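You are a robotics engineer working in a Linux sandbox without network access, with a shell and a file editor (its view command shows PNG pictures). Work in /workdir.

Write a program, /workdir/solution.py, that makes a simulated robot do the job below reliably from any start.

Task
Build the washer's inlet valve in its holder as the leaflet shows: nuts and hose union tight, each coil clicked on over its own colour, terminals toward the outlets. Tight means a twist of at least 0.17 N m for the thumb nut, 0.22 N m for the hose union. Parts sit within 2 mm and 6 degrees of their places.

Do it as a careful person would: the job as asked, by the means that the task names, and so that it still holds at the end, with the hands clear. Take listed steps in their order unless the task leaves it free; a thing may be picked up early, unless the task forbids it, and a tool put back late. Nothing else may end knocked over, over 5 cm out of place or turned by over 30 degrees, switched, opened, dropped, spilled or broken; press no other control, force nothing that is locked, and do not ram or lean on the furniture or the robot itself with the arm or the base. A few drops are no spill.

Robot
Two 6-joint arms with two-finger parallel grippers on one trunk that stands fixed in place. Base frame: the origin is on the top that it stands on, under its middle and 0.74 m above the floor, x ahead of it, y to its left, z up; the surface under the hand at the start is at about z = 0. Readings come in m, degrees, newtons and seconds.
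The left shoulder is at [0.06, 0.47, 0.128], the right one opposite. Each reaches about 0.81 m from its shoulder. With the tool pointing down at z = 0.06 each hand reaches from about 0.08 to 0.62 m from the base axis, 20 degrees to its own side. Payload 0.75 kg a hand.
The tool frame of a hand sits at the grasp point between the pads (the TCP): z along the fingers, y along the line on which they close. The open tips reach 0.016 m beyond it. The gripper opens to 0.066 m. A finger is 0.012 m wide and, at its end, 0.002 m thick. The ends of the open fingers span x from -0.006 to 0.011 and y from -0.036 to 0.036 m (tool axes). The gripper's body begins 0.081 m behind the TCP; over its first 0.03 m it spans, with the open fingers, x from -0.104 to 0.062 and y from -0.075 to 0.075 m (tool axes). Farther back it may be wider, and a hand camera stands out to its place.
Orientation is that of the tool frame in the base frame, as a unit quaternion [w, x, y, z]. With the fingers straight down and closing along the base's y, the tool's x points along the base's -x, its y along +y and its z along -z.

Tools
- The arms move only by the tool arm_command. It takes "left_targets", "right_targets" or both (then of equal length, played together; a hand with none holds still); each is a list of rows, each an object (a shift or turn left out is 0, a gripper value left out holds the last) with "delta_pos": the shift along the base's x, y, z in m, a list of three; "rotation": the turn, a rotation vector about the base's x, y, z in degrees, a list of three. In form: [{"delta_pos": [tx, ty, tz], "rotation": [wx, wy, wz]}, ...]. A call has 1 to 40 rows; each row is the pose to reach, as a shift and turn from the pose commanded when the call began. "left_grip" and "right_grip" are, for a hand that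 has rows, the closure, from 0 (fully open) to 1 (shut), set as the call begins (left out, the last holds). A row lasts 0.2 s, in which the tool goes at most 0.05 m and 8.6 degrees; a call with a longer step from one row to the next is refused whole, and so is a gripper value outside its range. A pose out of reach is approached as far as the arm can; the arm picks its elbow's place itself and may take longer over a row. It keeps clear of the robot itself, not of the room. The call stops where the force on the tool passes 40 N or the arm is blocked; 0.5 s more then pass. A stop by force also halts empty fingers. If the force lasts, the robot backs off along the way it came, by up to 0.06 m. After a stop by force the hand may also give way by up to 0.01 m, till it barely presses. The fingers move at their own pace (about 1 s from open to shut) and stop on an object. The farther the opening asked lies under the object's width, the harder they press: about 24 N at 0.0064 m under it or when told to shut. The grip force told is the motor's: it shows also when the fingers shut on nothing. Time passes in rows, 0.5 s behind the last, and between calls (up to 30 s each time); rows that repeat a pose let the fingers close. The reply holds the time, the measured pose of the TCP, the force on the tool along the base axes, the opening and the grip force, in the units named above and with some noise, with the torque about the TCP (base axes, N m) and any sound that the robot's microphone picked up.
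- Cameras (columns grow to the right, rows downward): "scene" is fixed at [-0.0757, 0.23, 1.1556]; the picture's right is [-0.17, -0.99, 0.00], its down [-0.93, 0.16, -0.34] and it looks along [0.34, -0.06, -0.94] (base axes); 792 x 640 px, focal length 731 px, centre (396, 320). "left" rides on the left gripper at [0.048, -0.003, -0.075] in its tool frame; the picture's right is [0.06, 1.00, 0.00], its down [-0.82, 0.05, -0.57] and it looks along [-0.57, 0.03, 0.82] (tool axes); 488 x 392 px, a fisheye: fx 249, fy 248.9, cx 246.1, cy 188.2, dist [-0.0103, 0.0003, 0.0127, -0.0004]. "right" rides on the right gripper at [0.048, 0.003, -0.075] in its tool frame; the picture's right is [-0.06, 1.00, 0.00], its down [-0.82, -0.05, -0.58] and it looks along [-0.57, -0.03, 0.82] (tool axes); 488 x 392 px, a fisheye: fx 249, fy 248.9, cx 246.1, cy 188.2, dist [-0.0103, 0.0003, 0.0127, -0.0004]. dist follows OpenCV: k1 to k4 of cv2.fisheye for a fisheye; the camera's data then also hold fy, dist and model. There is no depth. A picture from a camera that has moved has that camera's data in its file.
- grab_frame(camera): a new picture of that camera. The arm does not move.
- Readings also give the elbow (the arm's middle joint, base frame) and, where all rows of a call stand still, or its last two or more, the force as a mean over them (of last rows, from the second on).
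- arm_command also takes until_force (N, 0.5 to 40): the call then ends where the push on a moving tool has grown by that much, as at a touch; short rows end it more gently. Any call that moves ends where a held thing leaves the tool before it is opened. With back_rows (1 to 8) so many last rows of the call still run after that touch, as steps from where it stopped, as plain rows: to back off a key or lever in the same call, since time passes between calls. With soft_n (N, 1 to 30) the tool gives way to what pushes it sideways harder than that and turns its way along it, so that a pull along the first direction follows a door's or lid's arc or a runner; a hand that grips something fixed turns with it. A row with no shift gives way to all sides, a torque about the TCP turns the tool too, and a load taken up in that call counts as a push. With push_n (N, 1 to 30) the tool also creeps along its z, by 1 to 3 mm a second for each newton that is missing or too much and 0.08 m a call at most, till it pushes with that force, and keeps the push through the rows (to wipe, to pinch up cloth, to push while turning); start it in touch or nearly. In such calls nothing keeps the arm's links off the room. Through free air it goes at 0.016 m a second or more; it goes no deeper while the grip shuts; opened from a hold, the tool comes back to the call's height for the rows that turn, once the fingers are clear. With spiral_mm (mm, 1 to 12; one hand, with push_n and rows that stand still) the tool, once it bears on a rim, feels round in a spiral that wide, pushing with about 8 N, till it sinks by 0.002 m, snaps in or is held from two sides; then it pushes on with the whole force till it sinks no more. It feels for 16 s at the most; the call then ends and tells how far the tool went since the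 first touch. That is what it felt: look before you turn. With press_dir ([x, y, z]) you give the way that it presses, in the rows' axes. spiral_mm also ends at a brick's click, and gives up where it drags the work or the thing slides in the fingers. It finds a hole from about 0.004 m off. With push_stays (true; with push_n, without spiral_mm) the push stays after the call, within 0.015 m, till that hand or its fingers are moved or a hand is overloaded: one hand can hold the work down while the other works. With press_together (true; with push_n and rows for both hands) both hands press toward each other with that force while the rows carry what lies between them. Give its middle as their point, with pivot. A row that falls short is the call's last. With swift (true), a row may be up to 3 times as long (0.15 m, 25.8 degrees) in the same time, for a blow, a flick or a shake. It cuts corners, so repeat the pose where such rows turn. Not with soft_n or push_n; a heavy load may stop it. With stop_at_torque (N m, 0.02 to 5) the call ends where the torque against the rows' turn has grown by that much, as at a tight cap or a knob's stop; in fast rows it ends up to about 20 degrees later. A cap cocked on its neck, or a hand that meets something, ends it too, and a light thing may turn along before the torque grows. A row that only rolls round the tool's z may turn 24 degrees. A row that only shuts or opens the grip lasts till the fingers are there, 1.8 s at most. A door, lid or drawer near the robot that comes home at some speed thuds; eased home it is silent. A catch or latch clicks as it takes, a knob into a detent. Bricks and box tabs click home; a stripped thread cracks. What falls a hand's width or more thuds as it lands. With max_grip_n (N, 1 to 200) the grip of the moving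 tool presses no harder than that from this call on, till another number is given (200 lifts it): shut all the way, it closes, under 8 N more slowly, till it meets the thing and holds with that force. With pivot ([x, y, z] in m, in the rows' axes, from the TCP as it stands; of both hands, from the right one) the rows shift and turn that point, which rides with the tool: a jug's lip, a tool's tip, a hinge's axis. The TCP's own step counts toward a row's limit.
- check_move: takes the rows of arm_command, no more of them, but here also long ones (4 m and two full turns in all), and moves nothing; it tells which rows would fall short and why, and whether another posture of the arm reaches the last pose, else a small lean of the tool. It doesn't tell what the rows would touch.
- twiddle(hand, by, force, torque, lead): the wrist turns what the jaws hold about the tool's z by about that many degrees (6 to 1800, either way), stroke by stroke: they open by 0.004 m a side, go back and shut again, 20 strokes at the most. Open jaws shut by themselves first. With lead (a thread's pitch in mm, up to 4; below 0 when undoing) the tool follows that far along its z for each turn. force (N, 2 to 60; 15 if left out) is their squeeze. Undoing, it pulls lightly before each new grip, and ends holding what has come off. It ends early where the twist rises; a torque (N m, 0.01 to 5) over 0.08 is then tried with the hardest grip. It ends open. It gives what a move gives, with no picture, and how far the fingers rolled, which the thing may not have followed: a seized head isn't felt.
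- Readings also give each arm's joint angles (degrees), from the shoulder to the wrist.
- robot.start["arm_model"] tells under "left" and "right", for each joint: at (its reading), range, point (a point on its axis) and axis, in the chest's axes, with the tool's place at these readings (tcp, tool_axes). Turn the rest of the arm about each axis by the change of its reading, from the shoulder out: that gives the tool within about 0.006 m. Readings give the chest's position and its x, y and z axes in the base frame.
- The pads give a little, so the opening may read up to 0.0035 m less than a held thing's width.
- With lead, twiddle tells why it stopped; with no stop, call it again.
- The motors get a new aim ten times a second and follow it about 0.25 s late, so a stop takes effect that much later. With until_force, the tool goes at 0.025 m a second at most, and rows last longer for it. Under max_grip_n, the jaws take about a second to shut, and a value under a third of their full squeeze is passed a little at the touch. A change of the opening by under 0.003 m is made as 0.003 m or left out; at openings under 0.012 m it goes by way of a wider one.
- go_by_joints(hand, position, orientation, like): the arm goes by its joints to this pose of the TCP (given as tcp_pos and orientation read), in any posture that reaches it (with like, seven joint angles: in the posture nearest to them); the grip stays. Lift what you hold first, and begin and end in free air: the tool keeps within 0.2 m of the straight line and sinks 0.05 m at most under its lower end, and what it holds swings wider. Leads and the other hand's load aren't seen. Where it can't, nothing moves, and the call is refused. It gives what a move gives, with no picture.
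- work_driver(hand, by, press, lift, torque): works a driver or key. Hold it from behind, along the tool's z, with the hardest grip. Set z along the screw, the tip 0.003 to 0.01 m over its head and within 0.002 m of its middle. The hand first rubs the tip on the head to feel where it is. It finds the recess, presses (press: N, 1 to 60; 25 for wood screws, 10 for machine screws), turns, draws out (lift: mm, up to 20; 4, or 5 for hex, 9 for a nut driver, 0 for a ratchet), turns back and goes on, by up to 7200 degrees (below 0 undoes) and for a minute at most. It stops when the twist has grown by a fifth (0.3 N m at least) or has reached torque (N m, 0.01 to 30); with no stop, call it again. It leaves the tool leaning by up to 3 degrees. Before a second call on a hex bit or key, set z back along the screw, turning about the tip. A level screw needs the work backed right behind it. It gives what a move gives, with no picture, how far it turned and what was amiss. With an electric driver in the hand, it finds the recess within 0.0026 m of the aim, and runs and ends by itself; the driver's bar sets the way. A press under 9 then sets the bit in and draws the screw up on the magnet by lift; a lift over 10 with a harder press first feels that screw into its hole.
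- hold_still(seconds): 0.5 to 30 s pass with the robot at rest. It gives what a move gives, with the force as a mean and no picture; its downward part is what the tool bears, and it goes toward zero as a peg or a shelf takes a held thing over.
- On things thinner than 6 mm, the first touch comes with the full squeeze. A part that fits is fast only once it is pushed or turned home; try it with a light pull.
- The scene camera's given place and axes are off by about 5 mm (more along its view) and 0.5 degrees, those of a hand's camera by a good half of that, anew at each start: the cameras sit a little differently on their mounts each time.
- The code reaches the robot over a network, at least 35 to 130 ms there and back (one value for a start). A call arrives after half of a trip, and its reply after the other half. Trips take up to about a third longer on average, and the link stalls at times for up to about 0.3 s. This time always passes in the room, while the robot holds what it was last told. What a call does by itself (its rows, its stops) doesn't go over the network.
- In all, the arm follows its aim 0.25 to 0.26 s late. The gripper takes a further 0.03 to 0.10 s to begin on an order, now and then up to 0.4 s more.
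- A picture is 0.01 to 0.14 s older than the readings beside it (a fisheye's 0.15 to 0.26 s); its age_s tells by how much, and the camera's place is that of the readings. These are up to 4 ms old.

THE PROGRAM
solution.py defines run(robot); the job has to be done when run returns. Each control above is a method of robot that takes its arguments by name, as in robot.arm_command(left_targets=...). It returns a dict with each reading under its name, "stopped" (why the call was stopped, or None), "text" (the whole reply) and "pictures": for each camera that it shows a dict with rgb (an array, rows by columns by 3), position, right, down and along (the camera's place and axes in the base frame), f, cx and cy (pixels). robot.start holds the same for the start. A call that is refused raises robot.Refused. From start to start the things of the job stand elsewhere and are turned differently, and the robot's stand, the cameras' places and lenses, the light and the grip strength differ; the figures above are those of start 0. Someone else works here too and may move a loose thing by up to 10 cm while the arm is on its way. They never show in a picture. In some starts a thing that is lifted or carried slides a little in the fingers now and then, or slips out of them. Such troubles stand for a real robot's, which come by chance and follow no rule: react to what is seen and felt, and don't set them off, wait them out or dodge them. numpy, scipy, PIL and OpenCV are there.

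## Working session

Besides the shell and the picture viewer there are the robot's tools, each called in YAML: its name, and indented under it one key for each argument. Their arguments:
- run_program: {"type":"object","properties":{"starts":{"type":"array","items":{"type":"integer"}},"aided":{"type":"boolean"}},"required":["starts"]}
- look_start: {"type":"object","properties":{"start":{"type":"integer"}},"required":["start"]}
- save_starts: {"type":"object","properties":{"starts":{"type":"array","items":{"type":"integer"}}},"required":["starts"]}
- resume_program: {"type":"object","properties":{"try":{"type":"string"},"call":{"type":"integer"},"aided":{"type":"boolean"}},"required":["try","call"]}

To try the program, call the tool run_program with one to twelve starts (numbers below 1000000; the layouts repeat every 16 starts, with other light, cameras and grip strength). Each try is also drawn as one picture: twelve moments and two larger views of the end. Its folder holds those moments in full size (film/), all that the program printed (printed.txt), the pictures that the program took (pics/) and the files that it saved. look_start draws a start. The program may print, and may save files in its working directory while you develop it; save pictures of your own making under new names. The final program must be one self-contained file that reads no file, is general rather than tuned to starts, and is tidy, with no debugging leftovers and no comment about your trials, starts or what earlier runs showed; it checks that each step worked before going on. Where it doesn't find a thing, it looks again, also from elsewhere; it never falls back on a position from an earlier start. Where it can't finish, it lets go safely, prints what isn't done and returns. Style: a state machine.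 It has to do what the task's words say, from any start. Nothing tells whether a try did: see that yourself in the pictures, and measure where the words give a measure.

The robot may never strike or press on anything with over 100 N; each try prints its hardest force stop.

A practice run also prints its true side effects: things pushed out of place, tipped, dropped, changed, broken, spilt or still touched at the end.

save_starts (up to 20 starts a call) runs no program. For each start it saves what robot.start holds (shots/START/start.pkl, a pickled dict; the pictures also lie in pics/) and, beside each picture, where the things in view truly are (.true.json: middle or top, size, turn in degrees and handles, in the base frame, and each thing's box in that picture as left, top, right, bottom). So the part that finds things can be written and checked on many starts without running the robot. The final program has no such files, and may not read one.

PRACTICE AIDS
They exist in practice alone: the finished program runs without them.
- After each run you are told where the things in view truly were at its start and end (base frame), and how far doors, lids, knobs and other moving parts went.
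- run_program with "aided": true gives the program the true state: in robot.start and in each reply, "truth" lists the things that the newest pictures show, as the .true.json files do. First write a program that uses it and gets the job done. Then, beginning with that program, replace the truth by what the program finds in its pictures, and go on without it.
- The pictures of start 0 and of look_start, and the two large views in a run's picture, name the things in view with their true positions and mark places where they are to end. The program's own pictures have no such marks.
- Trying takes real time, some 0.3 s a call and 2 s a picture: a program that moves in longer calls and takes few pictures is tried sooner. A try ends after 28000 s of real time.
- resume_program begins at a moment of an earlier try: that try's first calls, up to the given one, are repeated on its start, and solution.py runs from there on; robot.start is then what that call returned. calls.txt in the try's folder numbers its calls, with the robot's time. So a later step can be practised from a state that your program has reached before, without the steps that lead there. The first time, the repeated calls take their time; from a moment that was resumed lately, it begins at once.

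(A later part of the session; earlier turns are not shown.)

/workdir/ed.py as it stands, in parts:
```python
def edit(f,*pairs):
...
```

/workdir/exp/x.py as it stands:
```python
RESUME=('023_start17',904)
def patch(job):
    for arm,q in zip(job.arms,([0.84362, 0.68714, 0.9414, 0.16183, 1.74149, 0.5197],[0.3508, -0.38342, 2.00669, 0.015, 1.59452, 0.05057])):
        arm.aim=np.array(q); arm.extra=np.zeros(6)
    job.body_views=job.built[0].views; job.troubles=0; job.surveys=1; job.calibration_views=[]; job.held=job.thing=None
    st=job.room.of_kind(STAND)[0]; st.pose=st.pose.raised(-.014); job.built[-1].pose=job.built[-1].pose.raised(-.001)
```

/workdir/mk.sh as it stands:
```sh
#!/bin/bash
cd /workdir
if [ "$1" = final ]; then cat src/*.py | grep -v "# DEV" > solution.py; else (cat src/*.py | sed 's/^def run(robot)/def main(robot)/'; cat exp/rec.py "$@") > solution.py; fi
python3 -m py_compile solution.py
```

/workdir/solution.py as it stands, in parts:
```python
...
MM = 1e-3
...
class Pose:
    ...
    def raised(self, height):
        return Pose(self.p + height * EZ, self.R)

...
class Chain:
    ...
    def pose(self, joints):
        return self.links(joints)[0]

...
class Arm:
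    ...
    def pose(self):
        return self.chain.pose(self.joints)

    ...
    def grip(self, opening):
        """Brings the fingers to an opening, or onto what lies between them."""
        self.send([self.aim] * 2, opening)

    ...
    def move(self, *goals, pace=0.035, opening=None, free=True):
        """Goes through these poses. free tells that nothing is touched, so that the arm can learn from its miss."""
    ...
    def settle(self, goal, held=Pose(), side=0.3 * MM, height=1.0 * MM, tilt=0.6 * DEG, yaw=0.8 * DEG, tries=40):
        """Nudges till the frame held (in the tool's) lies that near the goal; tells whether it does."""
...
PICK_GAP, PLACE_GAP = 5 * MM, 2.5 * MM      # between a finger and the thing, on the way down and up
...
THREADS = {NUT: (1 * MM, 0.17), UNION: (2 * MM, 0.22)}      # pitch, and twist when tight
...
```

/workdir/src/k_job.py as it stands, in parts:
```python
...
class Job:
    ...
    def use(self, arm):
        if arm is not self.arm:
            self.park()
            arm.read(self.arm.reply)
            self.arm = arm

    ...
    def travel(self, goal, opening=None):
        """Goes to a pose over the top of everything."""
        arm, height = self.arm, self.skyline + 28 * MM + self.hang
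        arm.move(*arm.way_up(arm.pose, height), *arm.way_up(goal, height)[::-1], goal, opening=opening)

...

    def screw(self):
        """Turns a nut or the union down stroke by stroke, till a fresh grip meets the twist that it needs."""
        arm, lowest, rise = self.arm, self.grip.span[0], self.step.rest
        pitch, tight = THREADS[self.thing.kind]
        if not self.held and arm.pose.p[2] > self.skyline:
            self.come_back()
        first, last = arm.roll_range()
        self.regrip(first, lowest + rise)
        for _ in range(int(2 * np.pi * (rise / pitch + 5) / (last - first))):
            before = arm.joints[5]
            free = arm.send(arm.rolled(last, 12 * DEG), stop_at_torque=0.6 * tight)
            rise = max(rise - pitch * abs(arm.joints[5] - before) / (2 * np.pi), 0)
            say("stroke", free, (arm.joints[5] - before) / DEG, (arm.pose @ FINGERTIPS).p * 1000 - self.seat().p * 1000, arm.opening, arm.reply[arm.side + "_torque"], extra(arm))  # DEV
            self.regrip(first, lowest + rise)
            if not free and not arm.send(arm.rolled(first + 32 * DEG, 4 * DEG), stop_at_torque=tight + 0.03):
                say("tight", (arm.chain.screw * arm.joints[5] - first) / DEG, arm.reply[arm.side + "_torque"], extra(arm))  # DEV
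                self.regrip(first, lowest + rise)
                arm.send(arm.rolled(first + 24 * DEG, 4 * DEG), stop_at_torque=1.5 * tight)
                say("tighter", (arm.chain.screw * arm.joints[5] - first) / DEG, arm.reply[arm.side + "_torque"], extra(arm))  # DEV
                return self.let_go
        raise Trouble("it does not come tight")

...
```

```bash
cd /workdir && cat src/h_room.py src/i_steps.py src/j_find.py src/z_run.py; cat ed.py show.py ck.py
```

```text
# ---------------------------------------------------------------- room for the hand

def hand_points(opening):
    """Points all over the gripper, in the tool's frame."""
    points = []
    for back in (0, 2, 4, 7, 10, 14, 19, 25, 32, 40, 50, 62, 78):
        xs = np.linspace(-0.6 - 0.36 * back, 30 if back > 55 else 7.9 + 0.18 * back, 3 + back // 10)
        ys = opening / 2 / MM + np.linspace(0, min(2 + 0.5 * back, 32), 2 + back // 12)
        points += [(x, side * y, 16.5 - back) for x in xs for y in ys for side in (-1, 1)]
    points += [(x, y, z) for x in np.linspace(-104, 62, 10) for y in np.linspace(-75, 75, 9) for z in (-81, -111)]
    points += [(x, y, -66) for x in (35, 50, 65) for y in (-18, 0, 18)]
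    return np.array(points) * MM


class Room:
    """The things that were found, and where the table is bare besides."""

    CELL = 4 * MM
    LOW, HIGH = np.array([-0.15, -0.65]), np.array([0.85, 0.75])
    LEAN = 0.3          # whatever else stands on the table (the leaflet) is taken to lean back by this much

    def __init__(self):
        self.things = []
        self.grid = np.stack(np.meshgrid(*map(np.arange, self.LOW, self.HIGH, [self.CELL] * 2), [0], indexing="ij"), -1)[:, :, 0]
        self.free = np.zeros(self.grid.shape[:2], np.float32)

    def map_table(self, views):
        bare, seen = np.zeros((2,) + self.free.shape)
        for view in views:
            pixels = view.pixels(self.grid)
            weight = sample(view.clear, pixels) * (((self.grid - view.pose.p) ** 2).sum(2) < 0.4 ** 2)
            bare, seen = bare + weight * sample(table_mask(view), pixels), seen + weight
        known = cv2.morphologyEx((bare > 0.3 * seen + 0.1).astype(np.uint8), cv2.MORPH_OPEN, np.ones((5, 5)))
        for thing in self.things:
            near = thing.distance(self.grid.reshape(-1, 3) + thing.pose.p[2] * EZ) < 16 * MM
            known |= near.reshape(known.shape)
        known = cv2.morphologyEx(known, cv2.MORPH_CLOSE, np.ones((5, 5)))
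        self.free = self.CELL * (cv2.distanceTransform(known, cv2.DIST_L2, 5) - cv2.distanceTransform(1 - known, cv2.DIST_L2, 5))

    def from_unknown(self, points):
        cells = (points[None, :, 1::-1] - self.LOW[::-1]) / self.CELL
        return sample(self.free, cells)[0] + self.LEAN * points[:, 2]

    def from_things(self, points, but=()):
        distance = np.full(len(points), 0.1)
        for thing in self.things:
            near = np.linalg.norm(points - thing.pose.p, axis=1) < thing.kind.radius + thing.kind.height + 0.04
            if thing not in but and near.any():
                distance[near] = np.minimum(distance[near], thing.distance(points[near]))
        return distance

    def of_kind(self, kind):
        return [thing for thing in self.things if thing.kind is kind]


class Grip:
    """How a kind of thing is taken: between which heights and across what width (mm), and in which ways.
    It is put in only with the hand at one of the pitches; a spare pitch will do to move it about on the table."""

    def __init__(self, span, width, pitches=(0,), spare=(), yaws=(0,), spots=((0, 0),), rolls=(0,), squeeze=66,
                 turns=False):
        self.span, self.width, self.turns = np.array(span) * MM, width * MM, turns
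        self.shut = max(width - squeeze, 0) * MM
        self.detour = 2.5 if spare else 6           # the cost beyond which setting it down halfway is weighed
        self.ways, self.spare_ways = (
            [(abs(pitch) / 25 + (abs(roll) / 8) ** 2 + np.hypot(*np.subtract(spot, spots[0])) / 15,
              self.tool_pose(np.array(spot) * MM, yaw * DEG, pitch * DEG, roll * DEG))
             for pitch in chosen for yaw in yaws for spot in spots for roll in rolls] for chosen in (pitches, spare))

    def tool_pose(self, spot, yaw, pitch, roll):
        """The tool's pose in the thing's frame."""
        axes = hand_axes(yaw, pitch) @ turn(roll * EX)
        middle = self.span.mean()
        depth = (middle - self.span[0] - 4.2 * MM * abs(np.sin(pitch)) - self.width / 2 * abs(np.sin(roll))) / np.cos(pitch)
        across = 0 if self.turns else 3.7 * MM - 0.09 * depth       # what is to be turned is held on the wrist's axis
        return Pose(np.r_[spot, middle] - axes @ (across, 0, 16.5 * MM - depth), axes)


PICK_GAP, PLACE_GAP = 5 * MM, 2.5 * MM      # between a finger and the thing, on the way down and up


def stance_cost(arm, room, tool, opening, but):
    """How awkward it is for the hand to stand there and rise from there; infinite where it cannot."""
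    points = tool(hand_points(opening))
    clearance = min(room.from_things(points + rise * EZ, but).min() for rise in (0, 12 * MM, 24 * MM))
    joints = arm.posture(tool) if clearance > 0.7 * MM else None
    if joints is None or arm.posture(tool.raised(0.04)) is None:
        return np.inf
    elbow, wrist = np.degrees(joints[[2, 5]])
    return (4 * np.exp(-clearance / (3 * MM)) + max(0.01 - room.from_unknown(points).min(), 0) / 0.01
            + (max(55 - elbow, 0, elbow - 140) / 15) ** 2 + (wrist / 150) ** 4)


class Route:
    """A way for one arm to bring a thing from where it is to a goal."""

    def __init__(self, cost, arm, hold, start, goal, relay=False):
        self.cost, self.arm, self.hold, self.start, self.goal, self.relay = cost, arm, hold, start, goal, relay


def routes(arm, room, thing, goal, grip, start=None, spare=False):
    """The arm's ways of doing that, best first."""
    found, start = [], start or thing.pose
    if max(arm.radius(start.p), arm.radius(goal.p)) < 0.72:
        for cost, hold in sorted(grip.ways + grip.spare_ways * spare, key=lambda way: way[0]):
            if any(route.cost < cost + 0.6 for route in found):
                break
            ends = [sorted(((stance_cost(arm, room, pose @ hold, grip.width + 2 * gap, [thing]), k, pose)
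                            for k, pose in enumerate(thing.kind.alike(end))), key=lambda entry: entry[:2])[:3]
                    for end, gap in ((start, PICK_GAP), (goal, PLACE_GAP))]
            found += [Route(cost + a + b, arm, hold, first, last) for a, _, first in ends[0] for b, _, last in ends[1]]
    return sorted((route for route in found if route.cost < np.inf), key=lambda route: route.cost)


def relays(giver, taker, room, thing, goal, grip):
    """The giver's ways of setting a thing down on the table where the taker can fetch it to the goal, best first."""
    spots = room.grid[::3, ::3].reshape(-1, 3)
    space = np.minimum(room.from_unknown(spots), room.from_things(spots + 5 * MM * EZ, [thing])) - thing.kind.radius
    reach = np.max([abs(np.linalg.norm(spots[:, :2] - arm.shoulder[:2], axis=1) - 0.35) for arm in (giver, taker)], 0)
    merit = np.minimum(space, 0.045) - reach + np.minimum(np.linalg.norm(spots, axis=1), 0.17) - (space < 0.015)
    found = []
    for _ in range(4):
        spot = upright(*spots[merit.argmax(), :2], 0, goal.yaw)
        merit[np.linalg.norm(spots - spot.p, axis=1) < 0.04] = -np.inf
        first = routes(giver, room, thing, spot, grip, spare=True)
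        second = first and routes(taker, room, thing, goal, grip, spot)
        found += [Route(route.cost + second[0].cost, giver, route.hold, route.start, route.goal, True)
                  for route in first if second]
        if any(route.cost < 3 for route in found):
            break
    return sorted(found, key=lambda route: route.cost)


# ---------------------------------------------------------------- the leaflet's steps

LEANS = (0, -15, -25, 15, 25, 35)
GRIPS = {
    BODY: Grip((4, 16.5), 32, (0, 10, 20), (90,), ((0, 30), (0, 33))),
    DIAPHRAGM: Grip((10, 16), 12, LEANS, squeeze=3),
    PLUNGER: Grip((17, 30), 7, LEANS),
    TUBE: Grip((25, 42), 17.3, LEANS),
    PLATE: Grip((-2.5, 6.5), 32, (0, 15, 25, 35), (0,), ((0, 0), (-12, 0)), (0, -8, 8)),
    NUT: Grip((3, 14), 22, spare=LEANS[1:], turns=True),
    STRAINER: Grip((18, 28), 12, LEANS),
    SEAL: Grip((0.5, 5.5), 24, spare=LEANS[1:], squeeze=2.7),
    UNION: Grip((4, 19), 35, spare=LEANS[1:], turns=True),
    COIL: Grip((18, 26), 30, spare=LEANS[1:], yaws=(90, -90)),
}
THREADS = {NUT: (1 * MM, 0.17), UNION: (1.8 * MM, 0.22)}      # pitch, and twist when tight
STRADDLE = {BODY: (27, 24), DIAPHRAGM: (6, 16), PLUNGER: (0, 30), TUBE: (6, 42), PLATE: (22, 4), STRAINER: (6, 28),
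            SEAL: (15, 5), COIL: (21, 26)}      # opening and height (mm) at which the fingertips can press a thing down


class Step:
    """One thing to put in. Its seat is in the body's frame; it meets its guide at entry above the seat, and comes to
    rest on its thread at rest above it."""

    def __init__(self, name, kind, seat, entry, rest=0.0):
        self.name, self.kind, self.seat = name, kind, Pose(np.array(seat) * MM)
        self.entry, self.rest = entry * MM, rest * MM


SIDES = {-80: "left", -40: "left", 0: "middle", 40: "right", 80: "right"}
BODY_IN_HOLDER = Pose((0, -15 * MM, 12 * MM))
STEPS = ([Step("valve body", BODY, (0, 0, 0), 13)]
         + [Step(SIDES[x] + " diaphragm", DIAPHRAGM, (x, 0, 15), 9) for x in BORES]
         + [Step(SIDES[x] + " plunger", PLUNGER, (x, 0, 18), 13) for x in BORES]
         + [Step(SIDES[x] + " guide tube", TUBE, (x, 0, 19.5), 28.5) for x in BORES]
         + [Step("clamp plate", PLATE, (0, 0, 28), 33.5)]
         + [Step(SIDES[x] + " thumb nut", NUT, (x, 0, 32), 16, 5.7) for x in STUDS]
         + [Step("strainer", STRAINER, (0, INLET, 32), 13), Step("seal", SEAL, (0, INLET, 47.3), 12.5),
            Step("hose union", UNION, (0, INLET, 37.7), 8.5, 5.6)]
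         + [Step(SIDES[x] + " coil", COIL, (x, 0, 32), 29.5) for x in (0, -40, 40)])


# ---------------------------------------------------------------- telling the things apart

def hue(colour):
    return np.angle(np.log(colour) @ np.exp(2j * np.pi * np.arange(3) / 3))


def coil_colour(coil):
    return "red" if hue(coil.colour) < 27 * DEG else "yellow" if hue(coil.colour) < 58 * DEG else "green"


def ring_colours(body, views):
    """The colours of the three outlets' rings, in the order of the bores."""
    hues = [hue(colour_of(body, views, np.array([(x + across, -22, 15.2) for across in (-1.5, 0, 1.5)]) * MM))
            for x in BORES]
    return [("red", "yellow", "green")[rank] for rank in np.argsort(np.argsort(hues))]


def coloured_like(kind, colour):
    """Whether a colour, in shares of the table's, is one that this kind of thing can have."""
    red, green = np.log(colour[:2] / colour[2])
    grey = 0.1 < red < 0.75 and abs(green - 0.4 * red) < 0.15
    return {DIAPHRAGM: colour.max() < 0.45, STRAINER: red < -0.1 and colour[2] > 0.5,
            TUBE: grey and colour[0] > 1.2, UNION: grey and 0.6 < colour[0] < 1.9, PLATE: grey,
            NUT: red > 0.75 and green > 0.5 * red, SEAL: red > 0.8 and green < 0.65 * red,
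            COIL: max(red, green) > 0.25}.get(kind, True)


def find(kind, candidates, views, count, taken):
    """Up to so many things of a kind that the views bear out, the surest first, apart from those taken."""
    def apart(thing, others):
        return all(other.distance(thing.pose([(0, 0, 0.75 * kind.height)]))[0] > 2 * MM for other in others)

    found = []
    for score, pose in candidates:
        if apart(Thing(kind, pose), taken):
            thing = seen_in(views, Thing(kind, pose), taken)
            if thing.support > 0.42 and coloured_like(kind, thing.colour):
                found.append((score + thing.support, thing))
    kept = []
    for _, thing in sorted(found, key=lambda entry: -entry[0]):
        if apart(thing, kept):
            kept.append(thing)
    return kept[:count]


def seen_in(views, thing, things):
    """A thing, with its colour, as the best of these views show it among the other things."""
    views, blockers = best_views(thing.kind, thing.pose, views), thing.neighbours(things)
    seen = fit(thing.kind, thing.pose, views, blockers=blockers)
    seen.colour = colour_of(seen, views, blockers=blockers)
    return seen


def run(robot):
    Job(robot).run()
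def edit(f,*pairs):
    s=open(f).read()
    for a,b in pairs:
        if isinstance(a,tuple):
            i=s.index(a[0]); j=s.index(a[1],i); s=s[:i]+b+s[j:]
        else:
            assert a in s,(f,a); s=s.replace(a,b)
    open(f,'w').write(s)
# show.py run n1 n2 ... : pictures taken at (or just before) these call numbers
import sys,glob,pickle
from PIL import Image,ImageDraw
import numpy as np
d=pickle.load(open(glob.glob(f'/workdir/runs/{sys.argv[1]}*/log.pkl')[0],'rb'))
P=[(e['n'],list(e['reply']['pictures'].values())[0]['rgb']) for e in d['log'] if e['call']=='grab_frame']
args=sys.argv[2:]; crop=None
if args[0]=='c': crop=(144,40,344,240); args=args[1:]
if args[0]=='C': crop=(94,20,394,320); args=args[1:]
ns=[]
for a in args:
    if '-' in a: lo,hi=map(int,a.split('-')); ns+=[n for n,_ in P if lo<=n<=hi]
    else: ns.append(int(a))
ims=[]
for n in ns:
    k,rgb=[p for p in P if p[0]<=n][-1]; im=Image.fromarray(rgb)
    if crop: im=im.crop(crop).resize((390,390),Image.BICUBIC)
    ImageDraw.Draw(im).text((3,3),str(k),fill='yellow'); ims.append(im)
cols=min(len(ims),5 if crop else 4); w=max(i.width for i in ims);h=max(i.height for i in ims); W=Image.new('RGB',(w*cols,h*((len(ims)+cols-1)//cols)))
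for k,i in enumerate(ims): W.paste(i,((k%cols)*w,(k//cols)*h))
W.save('/workdir/v/m.png')
# load a checkpoint offline: from ck import *; job,name=ck('014_start17',152)
from off import *
exec(open('/workdir/exp/rec.py').read())
from PIL import Image,ImageDraw
class _R: start=None; Refused=Exception
REC=Rec(_R())
def ck(folder,n=None):
    if n is None: n=max(int(f.split('/ck')[1].split('_')[0]) for f in glob.glob(f'/workdir/runs/{folder}*/ck*.pkl'))
    return restore(folder,n)
def run_views(folder,job):
    start,log=load(folder); A={a.side:a for a in job.arms}; V={}
    for e in log:
        if e['call']=='note': continue
        rep=e['reply']
        if 'left_tcp_pos' in rep:
            for a in A.values(): a.read(rep)
        if e['call']=='grab_frame' and e['args']['camera']!='scene':
            c=e['args']['camera']; V[e['n']]=View(rep['pictures'][c],A[c])
    return V
def over(view,things,size=None,scale=3,centre=None):
    im=Image.fromarray(view.rgb).resize((view.rgb.shape[1]*scale,view.rgb.shape[0]*scale),Image.BICUBIC); d=ImageDraw.Draw(im); U=[]
    for t in things:
        P=t.pose(t.kind.edges(t.pose.inverse(view.pose.p))[0]); px,ok=in_sight(view,P,[o for o in things if o is not t]); U.append((px+.5)*scale-.5)
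        for u,v in U[-1][ok]: d.rectangle([u-.5,v-.5,u+.5,v+.5],fill=(255,0,255))
    if size:
        c=(U[0].min(0)+U[0].max(0))/2; im=im.crop((int(c[0]-size/2),int(c[1]-size/2),int(c[0]-size/2)+size,int(c[1]-size/2)+size))
    return im
def sheet(ims,cols,out='/workdir/v/m.png'):
    w=max(i.width for i in ims);h=max(i.height for i in ims); W=Image.new('RGB',(w*cols,h*((len(ims)+cols-1)//cols)))
    for k,i in enumerate(ims): W.paste(i,((k%cols)*w,(k//cols)*h))
    W.save(out)
def fitdim(make,prm,groups,step=1.5,reaches=(3,2,1.5,1.5,1.5),free=(0,1,5)):
    """groups: [(pose,views,blockers)], poses free in given dofs"""
    names=list(prm); prm=dict(prm); poses=[g[0] for g in groups]; N=len(names)+6*len(groups)
    for reach in reaches:
        H=np.diag(np.r_[[1/2**2]*len(names),np.tile([1e3 if j in free else 1e13 for j in range(6)],len(groups))]); g=np.zeros(N)
        for gi,(_,views,bl) in enumerate(groups):
            P=poses[gi]
            for v in views:
                eye=P.inverse(v.pose.p); sh=make(**prm); pts,ways=joined(p.edges(eye,step*MM) for p in sh); ok=~hidden(sh,eye,pts)
                px,s=in_sight(v,P(pts),bl); ok&=s
                if ok.sum()<6: continue
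                al=v.pixels(P(pts+1e-5*ways))-px; nr=unit(al[:,::-1]*(1,-1)+1e-15); off,sure=nearest_edges(v,px[ok],nr[ok],reach)
                J=np.zeros((ok.sum(),N)); f=lambda q:((v.pixels(q)-px)*nr).sum(1)[ok]
                for j,k in enumerate(names):
                    q=joined(p.edges(eye,step*MM) for p in make(**{**prm,k:prm[k]+1e-3}))[0]
                    if len(q)==len(pts): J[:,j]=f(P(q))/1e-3
                for j in range(6):
                    e=np.eye(6)[j]*1e-6; J[:,len(names)+6*gi+j]=f(P.moved(e[:3],e[3:])(pts))/1e-6
                w=sure/(1+(off/(.3*reach+.2))**2)**2; H+=J.T@(J*w[:,None]); g+=J.T@(w*off)
        x=np.linalg.solve(H,g)
        for j,k in enumerate(names): prm[k]+=x[j]
        poses=[p.moved(y[:3],y[3:]) for p,y in zip(poses,x[len(names):].reshape(-1,6))]
    print({k:round(float(v),2) for k,v in prm.items()},[p.p*1000 for p in poses]); return prm,poses
```

```bash
cd /workdir && python3 - <<'E'
from ed import edit
edit('src/k_job.py',
('''        arm, lowest, rise = self.arm, self.grip.span[0], self.step.rest
        pitch, tight = THREADS[self.thing.kind]
        if not self.held and arm.pose.p[2] > self.skyline:
            self.come_back()
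''','''        if not self.held and self.arm.pose.p[2] > self.skyline:
            self.come_back()
        arm, lowest, rise = self.arm, self.grip.span[0], self.step.rest
        pitch, tight = THREADS[self.thing.kind]
'''),
('''    def screw(self):''','''    def come_back(self):
        """Brings the open hand down round the thing in its seat again."""
        self.use(self.route.arm)
        tool = self.thing.pose.raised(self.step.rest) @ self.route.hold
        above = tool.raised(self.thing.kind.height)
        self.travel(above, self.grip.width + 2 * PLACE_GAP)
        self.arm.settle(above, side=0.6 * MM)
        self.arm.move(tool, pace=0.005)

    def screw(self):'''))
E
: > exp/x.py; ./mk.sh exp/x.py && python3 -m pyflakes solution.py 2>/dev/null | head; free -m; ls runs; du -sh runs; df -h /workdir | tail -1; cat off.py
```

```text
               total        used        free      shared  buff/cache   available
Mem:            3987         309        3755          13          90        3677
Swap:              0           0           0
002_start5
003_start0
004_start0
005_start0
006_start0
006_start1
007_start0
008_start0
009_start11
009_start5
010_start0
011_start0
012_start17
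012_start18
012_start19
012_start20
012_start22
012_start23
012_start24
012_start26
012_start27
012_start28
012_start30
012_start31
014_start17
014_start19
015_start17
016_start17
017_start17
018_start17
019_start17
020_start17
021_start17
022_start17
023_start17
024_start17
025_start17
1.8G	runs
/dev/vda        252G  3.5G   78G   5% /
# offline helpers: replay logs with the src code
import sys,pickle,glob,time,json
for f in sorted(glob.glob('/workdir/src/[a-y]_*.py')): exec(compile(open(f).read(),f,'exec'))
np.set_printoptions(precision=2,suppress=True,linewidth=200)
class Fake:
    def __init__(s,start): s.start=start
def load(run):
    d=pickle.load(open(glob.glob(f'/workdir/runs/{run}*/log.pkl')[0],'rb')); return d['start'],d['log']
def replay(run):
    """arms and the list of (n, view, following notes)"""
    start,log=load(run); r=Fake(start); arms={s:Arm(r,s) for s in('left','right')}; out=[]
    for e in log:
        if e['call']=='note':
            if out: out[-1].notes.append(e)
            continue
        rep=e['reply']
        if 'left_tcp_pos' in rep:
            for a in arms.values(): a.read(rep)
        if e['call']=='grab_frame' and e['args']['camera']!='scene':
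            c=e['args']['camera']; v=View(rep['pictures'][c],arms.get(c)); v.n=e['n']; v.notes=[]; v.pic=rep['pictures'][c]; out.append(v)
    return arms,out,log
```

run_program:
  starts: [32,33,34,35,36,37]
  aided: true

```text
start 32: the program crashed; ended at 0 s after 0 calls; force stops 0; side effects: none; picture: runs/026_start32/film.png
truly, at the start (base frame, m): valve body middle [0.435, 0.371, 0.024], turned -92.0 degrees; diaphragm middle [0.177, 0.224, 0.008], turned -85.0 degrees; plunger middle [0.188, -0.09, 0.02], turned -123.0 degrees; guide tube middle [0.41, 0.188, 0.021], turned -79.0 degrees; diaphragm middle [0.328, 0.362, 0.008], turned -112.0 degrees; plunger middle [0.166, -0.124, 0.02], turned -123.0 degrees; guide tube middle [0.328, 0.275, 0.021], turned -99.0 degrees; diaphragm middle [0.228, 0.392, 0.008], turned -93.0 degrees; plunger middle [0.144, -0.157, 0.02], turned -123.0 degrees; guide tube middle [0.329, 0.426, 0.021], turned -105.0 degrees; clamp plate middle [0.493, -0.064, 0.016], turned -100.0 degrees; inlet strainer middle [0.19, 0.314, 0.014], turned -122.0 degrees; seal ring middle [0.118, -0.196, 0.025], turned -123.0 degrees; red coil middle [0.263, -0.257, 0.013], turned -93.0 degrees; yellow coil middle [0.327, -0.078, 0.013], turned -94.0 degrees; green coil middle [0.348, -0.135, 0.013], turned -60.0 degrees
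truly, at the end (base frame, m): valve body middle [0.435, 0.371, 0.024], turned -92.0 degrees; diaphragm middle [0.177, 0.224, 0.008], turned -85.0 degrees; plunger middle [0.188, -0.09, 0.02], turned -123.0 degrees; guide tube middle [0.41, 0.188, 0.021], turned -79.0 degrees; diaphragm middle [0.328, 0.362, 0.008], turned -112.0 degrees; plunger middle [0.166, -0.124, 0.02], turned -123.0 degrees; guide tube middle [0.328, 0.275, 0.021], turned -99.0 degrees; diaphragm middle [0.228, 0.392, 0.008], turned -93.0 degrees; plunger middle [0.144, -0.157, 0.02], turned -123.0 degrees; guide tube middle [0.329, 0.426, 0.021], turned -105.0 degrees; clamp plate middle [0.493, -0.064, 0.016], turned -100.0 degrees; inlet strainer middle [0.19, 0.314, 0.014], turned -122.0 degrees; seal ring middle [0.118, -0.196, 0.025], turned -123.0 degrees; red coil middle [0.263, -0.257, 0.013], turned -93.0 degrees; yellow coil middle [0.327, -0.078, 0.013], turned -94.0 degrees; green coil middle [0.348, -0.135, 0.013], turned -60.0 degrees
Traceback (most recent call last):
  File "solution.py", line 1119, in <module>
    BODY: Grip((4, 16.5), 32, (0, 10, 20), (90,), ((0, 30), (0, 33))),
          ~~~~^^^^^^^^^^^^^^^^^^^^^^^^^^^^^^^^^^^^^^^^^^^^^^^^^^^^^^^
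  File "solution.py", line 1046, in __init__
    self.ways, self.spare_ways = (
    ^^^^^^^^^^^^^^^^^^^^^^^^^^
  File "solution.py", line 1048, in <genexpr>
    self.tool_pose(np.array(spot) * MM, yaw * DEG, pitch * DEG, roll * DEG))
                                        ~~~~^~~~~
TypeError: can't multiply sequence by non-int of type 'float'

start 33: the program crashed; ended at 0 s after 0 calls; force stops 0; side effects: none; picture: runs/026_start33/film.png
truly, at the start (base frame, m): valve body middle [0.459, 0.303, 0.024], turned -87.0 degrees; diaphragm middle [0.278, 0.252, 0.008], turned -128.0 degrees; plunger middle [0.124, -0.069, 0.02], turned -84.0 degrees; guide tube middle [0.363, 0.253, 0.021], turned -96.0 degrees; diaphragm middle [0.207, 0.215, 0.008], turned -105.0 degrees; plunger middle [0.128, -0.109, 0.02], turned -84.0 degrees; guide tube middle [0.352, 0.307, 0.021], turned -86.0 degrees; diaphragm middle [0.146, 0.367, 0.008], turned -70.0 degrees; plunger middle [0.133, -0.148, 0.02], turned -84.0 degrees; guide tube middle [0.338, 0.386, 0.021], turned -91.0 degrees; clamp plate middle [0.491, -0.103, 0.016], turned -88.0 degrees; inlet strainer middle [0.215, 0.439, 0.014], turned -122.0 degrees; seal ring middle [0.138, -0.195, 0.025], turned -84.0 degrees; red coil middle [0.277, -0.262, 0.013], turned -107.0 degrees; yellow coil middle [0.284, -0.09, 0.013], turned -109.0 degrees; green coil middle [0.233, -0.17, 0.013], turned -69.0 degrees
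truly, at the end (base frame, m): valve body middle [0.459, 0.303, 0.024], turned -87.0 degrees; diaphragm middle [0.278, 0.252, 0.008], turned -128.0 degrees; plunger middle [0.124, -0.069, 0.02], turned -84.0 degrees; guide tube middle [0.363, 0.253, 0.021], turned -96.0 degrees; diaphragm middle [0.207, 0.215, 0.008], turned -105.0 degrees; plunger middle [0.128, -0.109, 0.02], turned -84.0 degrees; guide tube middle [0.352, 0.307, 0.021], turned -86.0 degrees; diaphragm middle [0.146, 0.367, 0.008], turned -70.0 degrees; plunger middle [0.133, -0.148, 0.02], turned -84.0 degrees; guide tube middle [0.338, 0.386, 0.021], turned -91.0 degrees; clamp plate middle [0.491, -0.103, 0.016], turned -88.0 degrees; inlet strainer middle [0.215, 0.439, 0.014], turned -122.0 degrees; seal ring middle [0.138, -0.195, 0.025], turned -84.0 degrees; red coil middle [0.277, -0.262, 0.013], turned -107.0 degrees; yellow coil middle [0.284, -0.09, 0.013], turned -109.0 degrees; green coil middle [0.233, -0.17, 0.013], turned -69.0 degrees
Traceback (most recent call last):
  File "solution.py", line 1119, in <module>
    BODY: Grip((4, 16.5), 32, (0, 10, 20), (90,), ((0, 30), (0, 33))),
          ~~~~^^^^^^^^^^^^^^^^^^^^^^^^^^^^^^^^^^^^^^^^^^^^^^^^^^^^^^^
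  File "solution.py", line 1046, in __init__
    self.ways, self.spare_ways = (
    ^^^^^^^^^^^^^^^^^^^^^^^^^^
  File "solution.py", line 1048, in <genexpr>
    self.tool_pose(np.array(spot) * MM, yaw * DEG, pitch * DEG, roll * DEG))
                                        ~~~~^~~~~
TypeError: can't multiply sequence by non-int of type 'float'

start 34: the program crashed; ended at 0 s after 0 calls; force stops 0; side effects: none; picture: runs/026_start34/film.png
truly, at the start (base frame, m): valve body middle [0.418, 0.372, 0.024], turned -90.0 degrees; diaphragm middle [0.19, 0.253, 0.008], turned -72.0 degrees; plunger middle [0.207, -0.112, 0.02], turned -89.0 degrees; guide tube middle [0.418, 0.191, 0.021], turned -103.0 degrees; diaphragm middle [0.299, 0.267, 0.008], turned -71.0 degrees; plunger middle [0.208, -0.152, 0.02], turned -89.0 degrees; guide tube middle [0.319, 0.318, 0.021], turned -64.0 degrees; diaphragm middle [0.159, 0.344, 0.008], turned -108.0 degrees; plunger middle [0.208, -0.192, 0.02], turned -89.0 degrees; guide tube middle [0.304, 0.388, 0.021], turned -79.0 degrees; clamp plate middle [0.573, -0.123, 0.016], turned -98.0 degrees; inlet strainer middle [0.215, 0.464, 0.014], turned -115.0 degrees; seal ring middle [0.209, -0.239, 0.025], turned -89.0 degrees; red coil middle [0.34, -0.221, 0.013], turned -84.0 degrees; yellow coil middle [0.319, -0.082, 0.013], turned -74.0 degrees; green coil middle [0.334, -0.165, 0.013], turned -100.0 degrees
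truly, at the end (base frame, m): valve body middle [0.418, 0.372, 0.024], turned -90.0 degrees; diaphragm middle [0.19, 0.253, 0.008], turned -72.0 degrees; plunger middle [0.207, -0.112, 0.02], turned -89.0 degrees; guide tube middle [0.418, 0.191, 0.021], turned -103.0 degrees; diaphragm middle [0.299, 0.267, 0.008], turned -71.0 degrees; plunger middle [0.208, -0.152, 0.02], turned -89.0 degrees; guide tube middle [0.319, 0.318, 0.021], turned -64.0 degrees; diaphragm middle [0.159, 0.344, 0.008], turned -108.0 degrees; plunger middle [0.208, -0.192, 0.02], turned -89.0 degrees; guide tube middle [0.304, 0.388, 0.021], turned -79.0 degrees; clamp plate middle [0.573, -0.123, 0.016], turned -98.0 degrees; inlet strainer middle [0.215, 0.464, 0.014], turned -115.0 degrees; seal ring middle [0.209, -0.239, 0.025], turned -89.0 degrees; red coil middle [0.34, -0.221, 0.013], turned -84.0 degrees; yellow coil middle [0.319, -0.082, 0.013], turned -74.0 degrees; green coil middle [0.334, -0.165, 0.013], turned -100.0 degrees
Traceback (most recent call last):
  File "solution.py", line 1119, in <module>
    BODY: Grip((4, 16.5), 32, (0, 10, 20), (90,), ((0, 30), (0, 33))),
          ~~~~^^^^^^^^^^^^^^^^^^^^^^^^^^^^^^^^^^^^^^^^^^^^^^^^^^^^^^^
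  File "solution.py", line 1046, in __init__
    self.ways, self.spare_ways = (
    ^^^^^^^^^^^^^^^^^^^^^^^^^^
  File "solution.py", line 1048, in <genexpr>
    self.tool_pose(np.array(spot) * MM, yaw * DEG, pitch * DEG, roll * DEG))
                                        ~~~~^~~~~
TypeError: can't multiply sequence by non-int of type 'float'

start 35: the program crashed; ended at 0 s after 0 calls; force stops 0; side effects: none; picture: runs/026_start35/film.png
truly, at the start (base frame, m): valve body middle [0.432, 0.35, 0.024], turned -92.0 degrees; diaphragm middle [0.188, 0.238, 0.008], turned -79.0 degrees; plunger middle [0.19, -0.106, 0.02], turned -77.0 degrees; guide tube middle [0.317, 0.241, 0.021], turned -87.0 degrees; diaphragm middle [0.232, 0.244, 0.008], turned -67.0 degrees; plunger middle [0.199, -0.145, 0.02], turned -77.0 degrees; guide tube middle [0.202, 0.304, 0.021], turned -109.0 degrees; diaphragm middle [0.278, 0.387, 0.008], turned -78.0 degrees; plunger middle [0.208, -0.184, 0.02], turned -77.0 degrees; guide tube middle [0.329, 0.325, 0.021], turned -92.0 degrees; clamp plate middle [0.473, -0.246, 0.016], turned -88.0 degrees; inlet strainer middle [0.128, 0.327, 0.014], turned -54.0 degrees; seal ring middle [0.219, -0.23, 0.025], turned -77.0 degrees; red coil middle [0.326, -0.248, 0.013], turned -104.0 degrees; yellow coil middle [0.31, -0.1, 0.013], turned -114.0 degrees; green coil middle [0.318, -0.16, 0.013], turned -107.0 degrees
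truly, at the end (base frame, m): valve body middle [0.432, 0.35, 0.024], turned -92.0 degrees; diaphragm middle [0.188, 0.238, 0.008], turned -79.0 degrees; plunger middle [0.19, -0.106, 0.02], turned -77.0 degrees; guide tube middle [0.317, 0.241, 0.021], turned -87.0 degrees; diaphragm middle [0.232, 0.244, 0.008], turned -67.0 degrees; plunger middle [0.199, -0.145, 0.02], turned -77.0 degrees; guide tube middle [0.202, 0.304, 0.021], turned -109.0 degrees; diaphragm middle [0.278, 0.387, 0.008], turned -78.0 degrees; plunger middle [0.208, -0.184, 0.02], turned -77.0 degrees; guide tube middle [0.329, 0.325, 0.021], turned -92.0 degrees; clamp plate middle [0.473, -0.246, 0.016], turned -88.0 degrees; inlet strainer middle [0.128, 0.327, 0.014], turned -54.0 degrees; seal ring middle [0.219, -0.23, 0.025], turned -77.0 degrees; red coil middle [0.326, -0.248, 0.013], turned -104.0 degrees; yellow coil middle [0.31, -0.1, 0.013], turned -114.0 degrees; green coil middle [0.318, -0.16, 0.013], turned -107.0 degrees
Traceback (most recent call last):
  File "solution.py", line 1119, in <module>
    BODY: Grip((4, 16.5), 32, (0, 10, 20), (90,), ((0, 30), (0, 33))),
          ~~~~^^^^^^^^^^^^^^^^^^^^^^^^^^^^^^^^^^^^^^^^^^^^^^^^^^^^^^^
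  File "solution.py", line 1046, in __init__
    self.ways, self.spare_ways = (
    ^^^^^^^^^^^^^^^^^^^^^^^^^^
  File "solution.py", line 1048, in <genexpr>
    self.tool_pose(np.array(spot) * MM, yaw * DEG, pitch * DEG, roll * DEG))
                                        ~~~~^~~~~
TypeError: can't multiply sequence by non-int of type 'float'

start 36: the program crashed; ended at 0 s after 0 calls; force stops 0; side effects: none; picture: runs/026_start36/film.png
truly, at the start (base frame, m): valve body middle [0.378, 0.378, 0.024], turned -83.0 degrees; diaphragm middle [0.203, 0.258, 0.008], turned -112.0 degrees; plunger middle [0.11, -0.136, 0.02], turned -65.0 degrees; guide tube middle [0.373, 0.17, 0.021], turned -112.0 degrees; diaphragm middle [0.138, 0.214, 0.008], turned -63.0 degrees; plunger middle [0.127, -0.172, 0.02], turned -65.0 degrees; guide tube middle [0.142, 0.297, 0.021], turned -99.0 degrees; diaphragm middle [0.271, 0.25, 0.008], turned -67.0 degrees; plunger middle [0.144, -0.208, 0.02], turned -65.0 degrees; guide tube middle [0.261, 0.407, 0.021], turned -111.0 degrees; clamp plate middle [0.518, -0.172, 0.016], turned -103.0 degrees; inlet strainer middle [0.271, 0.325, 0.014], turned -94.0 degrees; seal ring middle [0.164, -0.251, 0.025], turned -65.0 degrees; red coil middle [0.265, -0.266, 0.013], turned -67.0 degrees; yellow coil middle [0.27, -0.108, 0.013], turned -96.0 degrees; green coil middle [0.301, -0.169, 0.013], turned -85.0 degrees
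truly, at the end (base frame, m): valve body middle [0.378, 0.378, 0.024], turned -83.0 degrees; diaphragm middle [0.203, 0.258, 0.008], turned -112.0 degrees; plunger middle [0.11, -0.136, 0.02], turned -65.0 degrees; guide tube middle [0.373, 0.17, 0.021], turned -112.0 degrees; diaphragm middle [0.138, 0.214, 0.008], turned -63.0 degrees; plunger middle [0.127, -0.172, 0.02], turned -65.0 degrees; guide tube middle [0.142, 0.297, 0.021], turned -99.0 degrees; diaphragm middle [0.271, 0.25, 0.008], turned -67.0 degrees; plunger middle [0.144, -0.208, 0.02], turned -65.0 degrees; guide tube middle [0.261, 0.407, 0.021], turned -111.0 degrees; clamp plate middle [0.518, -0.172, 0.016], turned -103.0 degrees; inlet strainer middle [0.271, 0.325, 0.014], turned -94.0 degrees; seal ring middle [0.164, -0.251, 0.025], turned -65.0 degrees; red coil middle [0.265, -0.266, 0.013], turned -67.0 degrees; yellow coil middle [0.27, -0.108, 0.013], turned -96.0 degrees; green coil middle [0.301, -0.169, 0.013], turned -85.0 degrees
Traceback (most recent call last):
  File "solution.py", line 1119, in <module>
    BODY: Grip((4, 16.5), 32, (0, 10, 20), (90,), ((0, 30), (0, 33))),
          ~~~~^^^^^^^^^^^^^^^^^^^^^^^^^^^^^^^^^^^^^^^^^^^^^^^^^^^^^^^
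  File "solution.py", line 1046, in __init__
    self.ways, self.spare_ways = (
    ^^^^^^^^^^^^^^^^^^^^^^^^^^
  File "solution.py", line 1048, in <genexpr>
    self.tool_pose(np.array(spot) * MM, yaw * DEG, pitch * DEG, roll * DEG))
                                        ~~~~^~~~~
TypeError: can't multiply sequence by non-int of type 'float'

start 37: the program crashed; ended at 0 s after 0 calls; force stops 0; side effects: none; picture: runs/026_start37/film.png
truly, at the start (base frame, m): valve body middle [0.443, 0.389, 0.024], turned -91.0 degrees; diaphragm middle [0.351, 0.297, 0.008], turned -117.0 degrees; plunger middle [0.163, -0.014, 0.02], turned -78.0 degrees; guide tube middle [0.42, 0.213, 0.021], turned -118.0 degrees; diaphragm middle [0.271, 0.25, 0.008], turned -61.0 degrees; plunger middle [0.171, -0.053, 0.02], turned -78.0 degrees; guide tube middle [0.19, 0.318, 0.021], turned -127.0 degrees; diaphragm middle [0.23, 0.368, 0.008], turned -98.0 degrees; plunger middle [0.179, -0.092, 0.02], turned -78.0 degrees; guide tube middle [0.308, 0.376, 0.021], turned -119.0 degrees; clamp plate middle [0.513, -0.12, 0.016], turned -63.0 degrees; inlet strainer middle [0.314, 0.46, 0.014], turned -107.0 degrees; seal ring middle [0.189, -0.138, 0.025], turned -78.0 degrees; red coil middle [0.339, -0.261, 0.013], turned -68.0 degrees; yellow coil middle [0.304, -0.094, 0.013], turned -118.0 degrees; green coil middle [0.342, -0.193, 0.013], turned -115.0 degrees
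truly, at the end (base frame, m): valve body middle [0.443, 0.389, 0.024], turned -91.0 degrees; diaphragm middle [0.351, 0.297, 0.008], turned -117.0 degrees; plunger middle [0.163, -0.014, 0.02], turned -78.0 degrees; guide tube middle [0.42, 0.213, 0.021], turned -118.0 degrees; diaphragm middle [0.271, 0.25, 0.008], turned -61.0 degrees; plunger middle [0.171, -0.053, 0.02], turned -78.0 degrees; guide tube middle [0.19, 0.318, 0.021], turned -127.0 degrees; diaphragm middle [0.23, 0.368, 0.008], turned -98.0 degrees; plunger middle [0.179, -0.092, 0.02], turned -78.0 degrees; guide tube middle [0.308, 0.376, 0.021], turned -119.0 degrees; clamp plate middle [0.513, -0.12, 0.016], turned -63.0 degrees; inlet strainer middle [0.314, 0.46, 0.014], turned -107.0 degrees; seal ring middle [0.189, -0.138, 0.025], turned -78.0 degrees; red coil middle [0.339, -0.261, 0.013], turned -68.0 degrees; yellow coil middle [0.304, -0.094, 0.013], turned -118.0 degrees; green coil middle [0.342, -0.193, 0.013], turned -115.0 degrees
Traceback (most recent call last):
  File "solution.py", line 1119, in <module>
    BODY: Grip((4, 16.5), 32, (0, 10, 20), (90,), ((0, 30), (0, 33))),
          ~~~~^^^^^^^^^^^^^^^^^^^^^^^^^^^^^^^^^^^^^^^^^^^^^^^^^^^^^^^
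  File "solution.py", line 1046, in __init__
    self.ways, self.spare_ways = (
    ^^^^^^^^^^^^^^^^^^^^^^^^^^
  File "solution.py", line 1048, in <genexpr>
    self.tool_pose(np.array(spot) * MM, yaw * DEG, pitch * DEG, roll * DEG))
                                        ~~~~^~~~~
TypeError: can't multiply sequence by non-int of type 'float'
```

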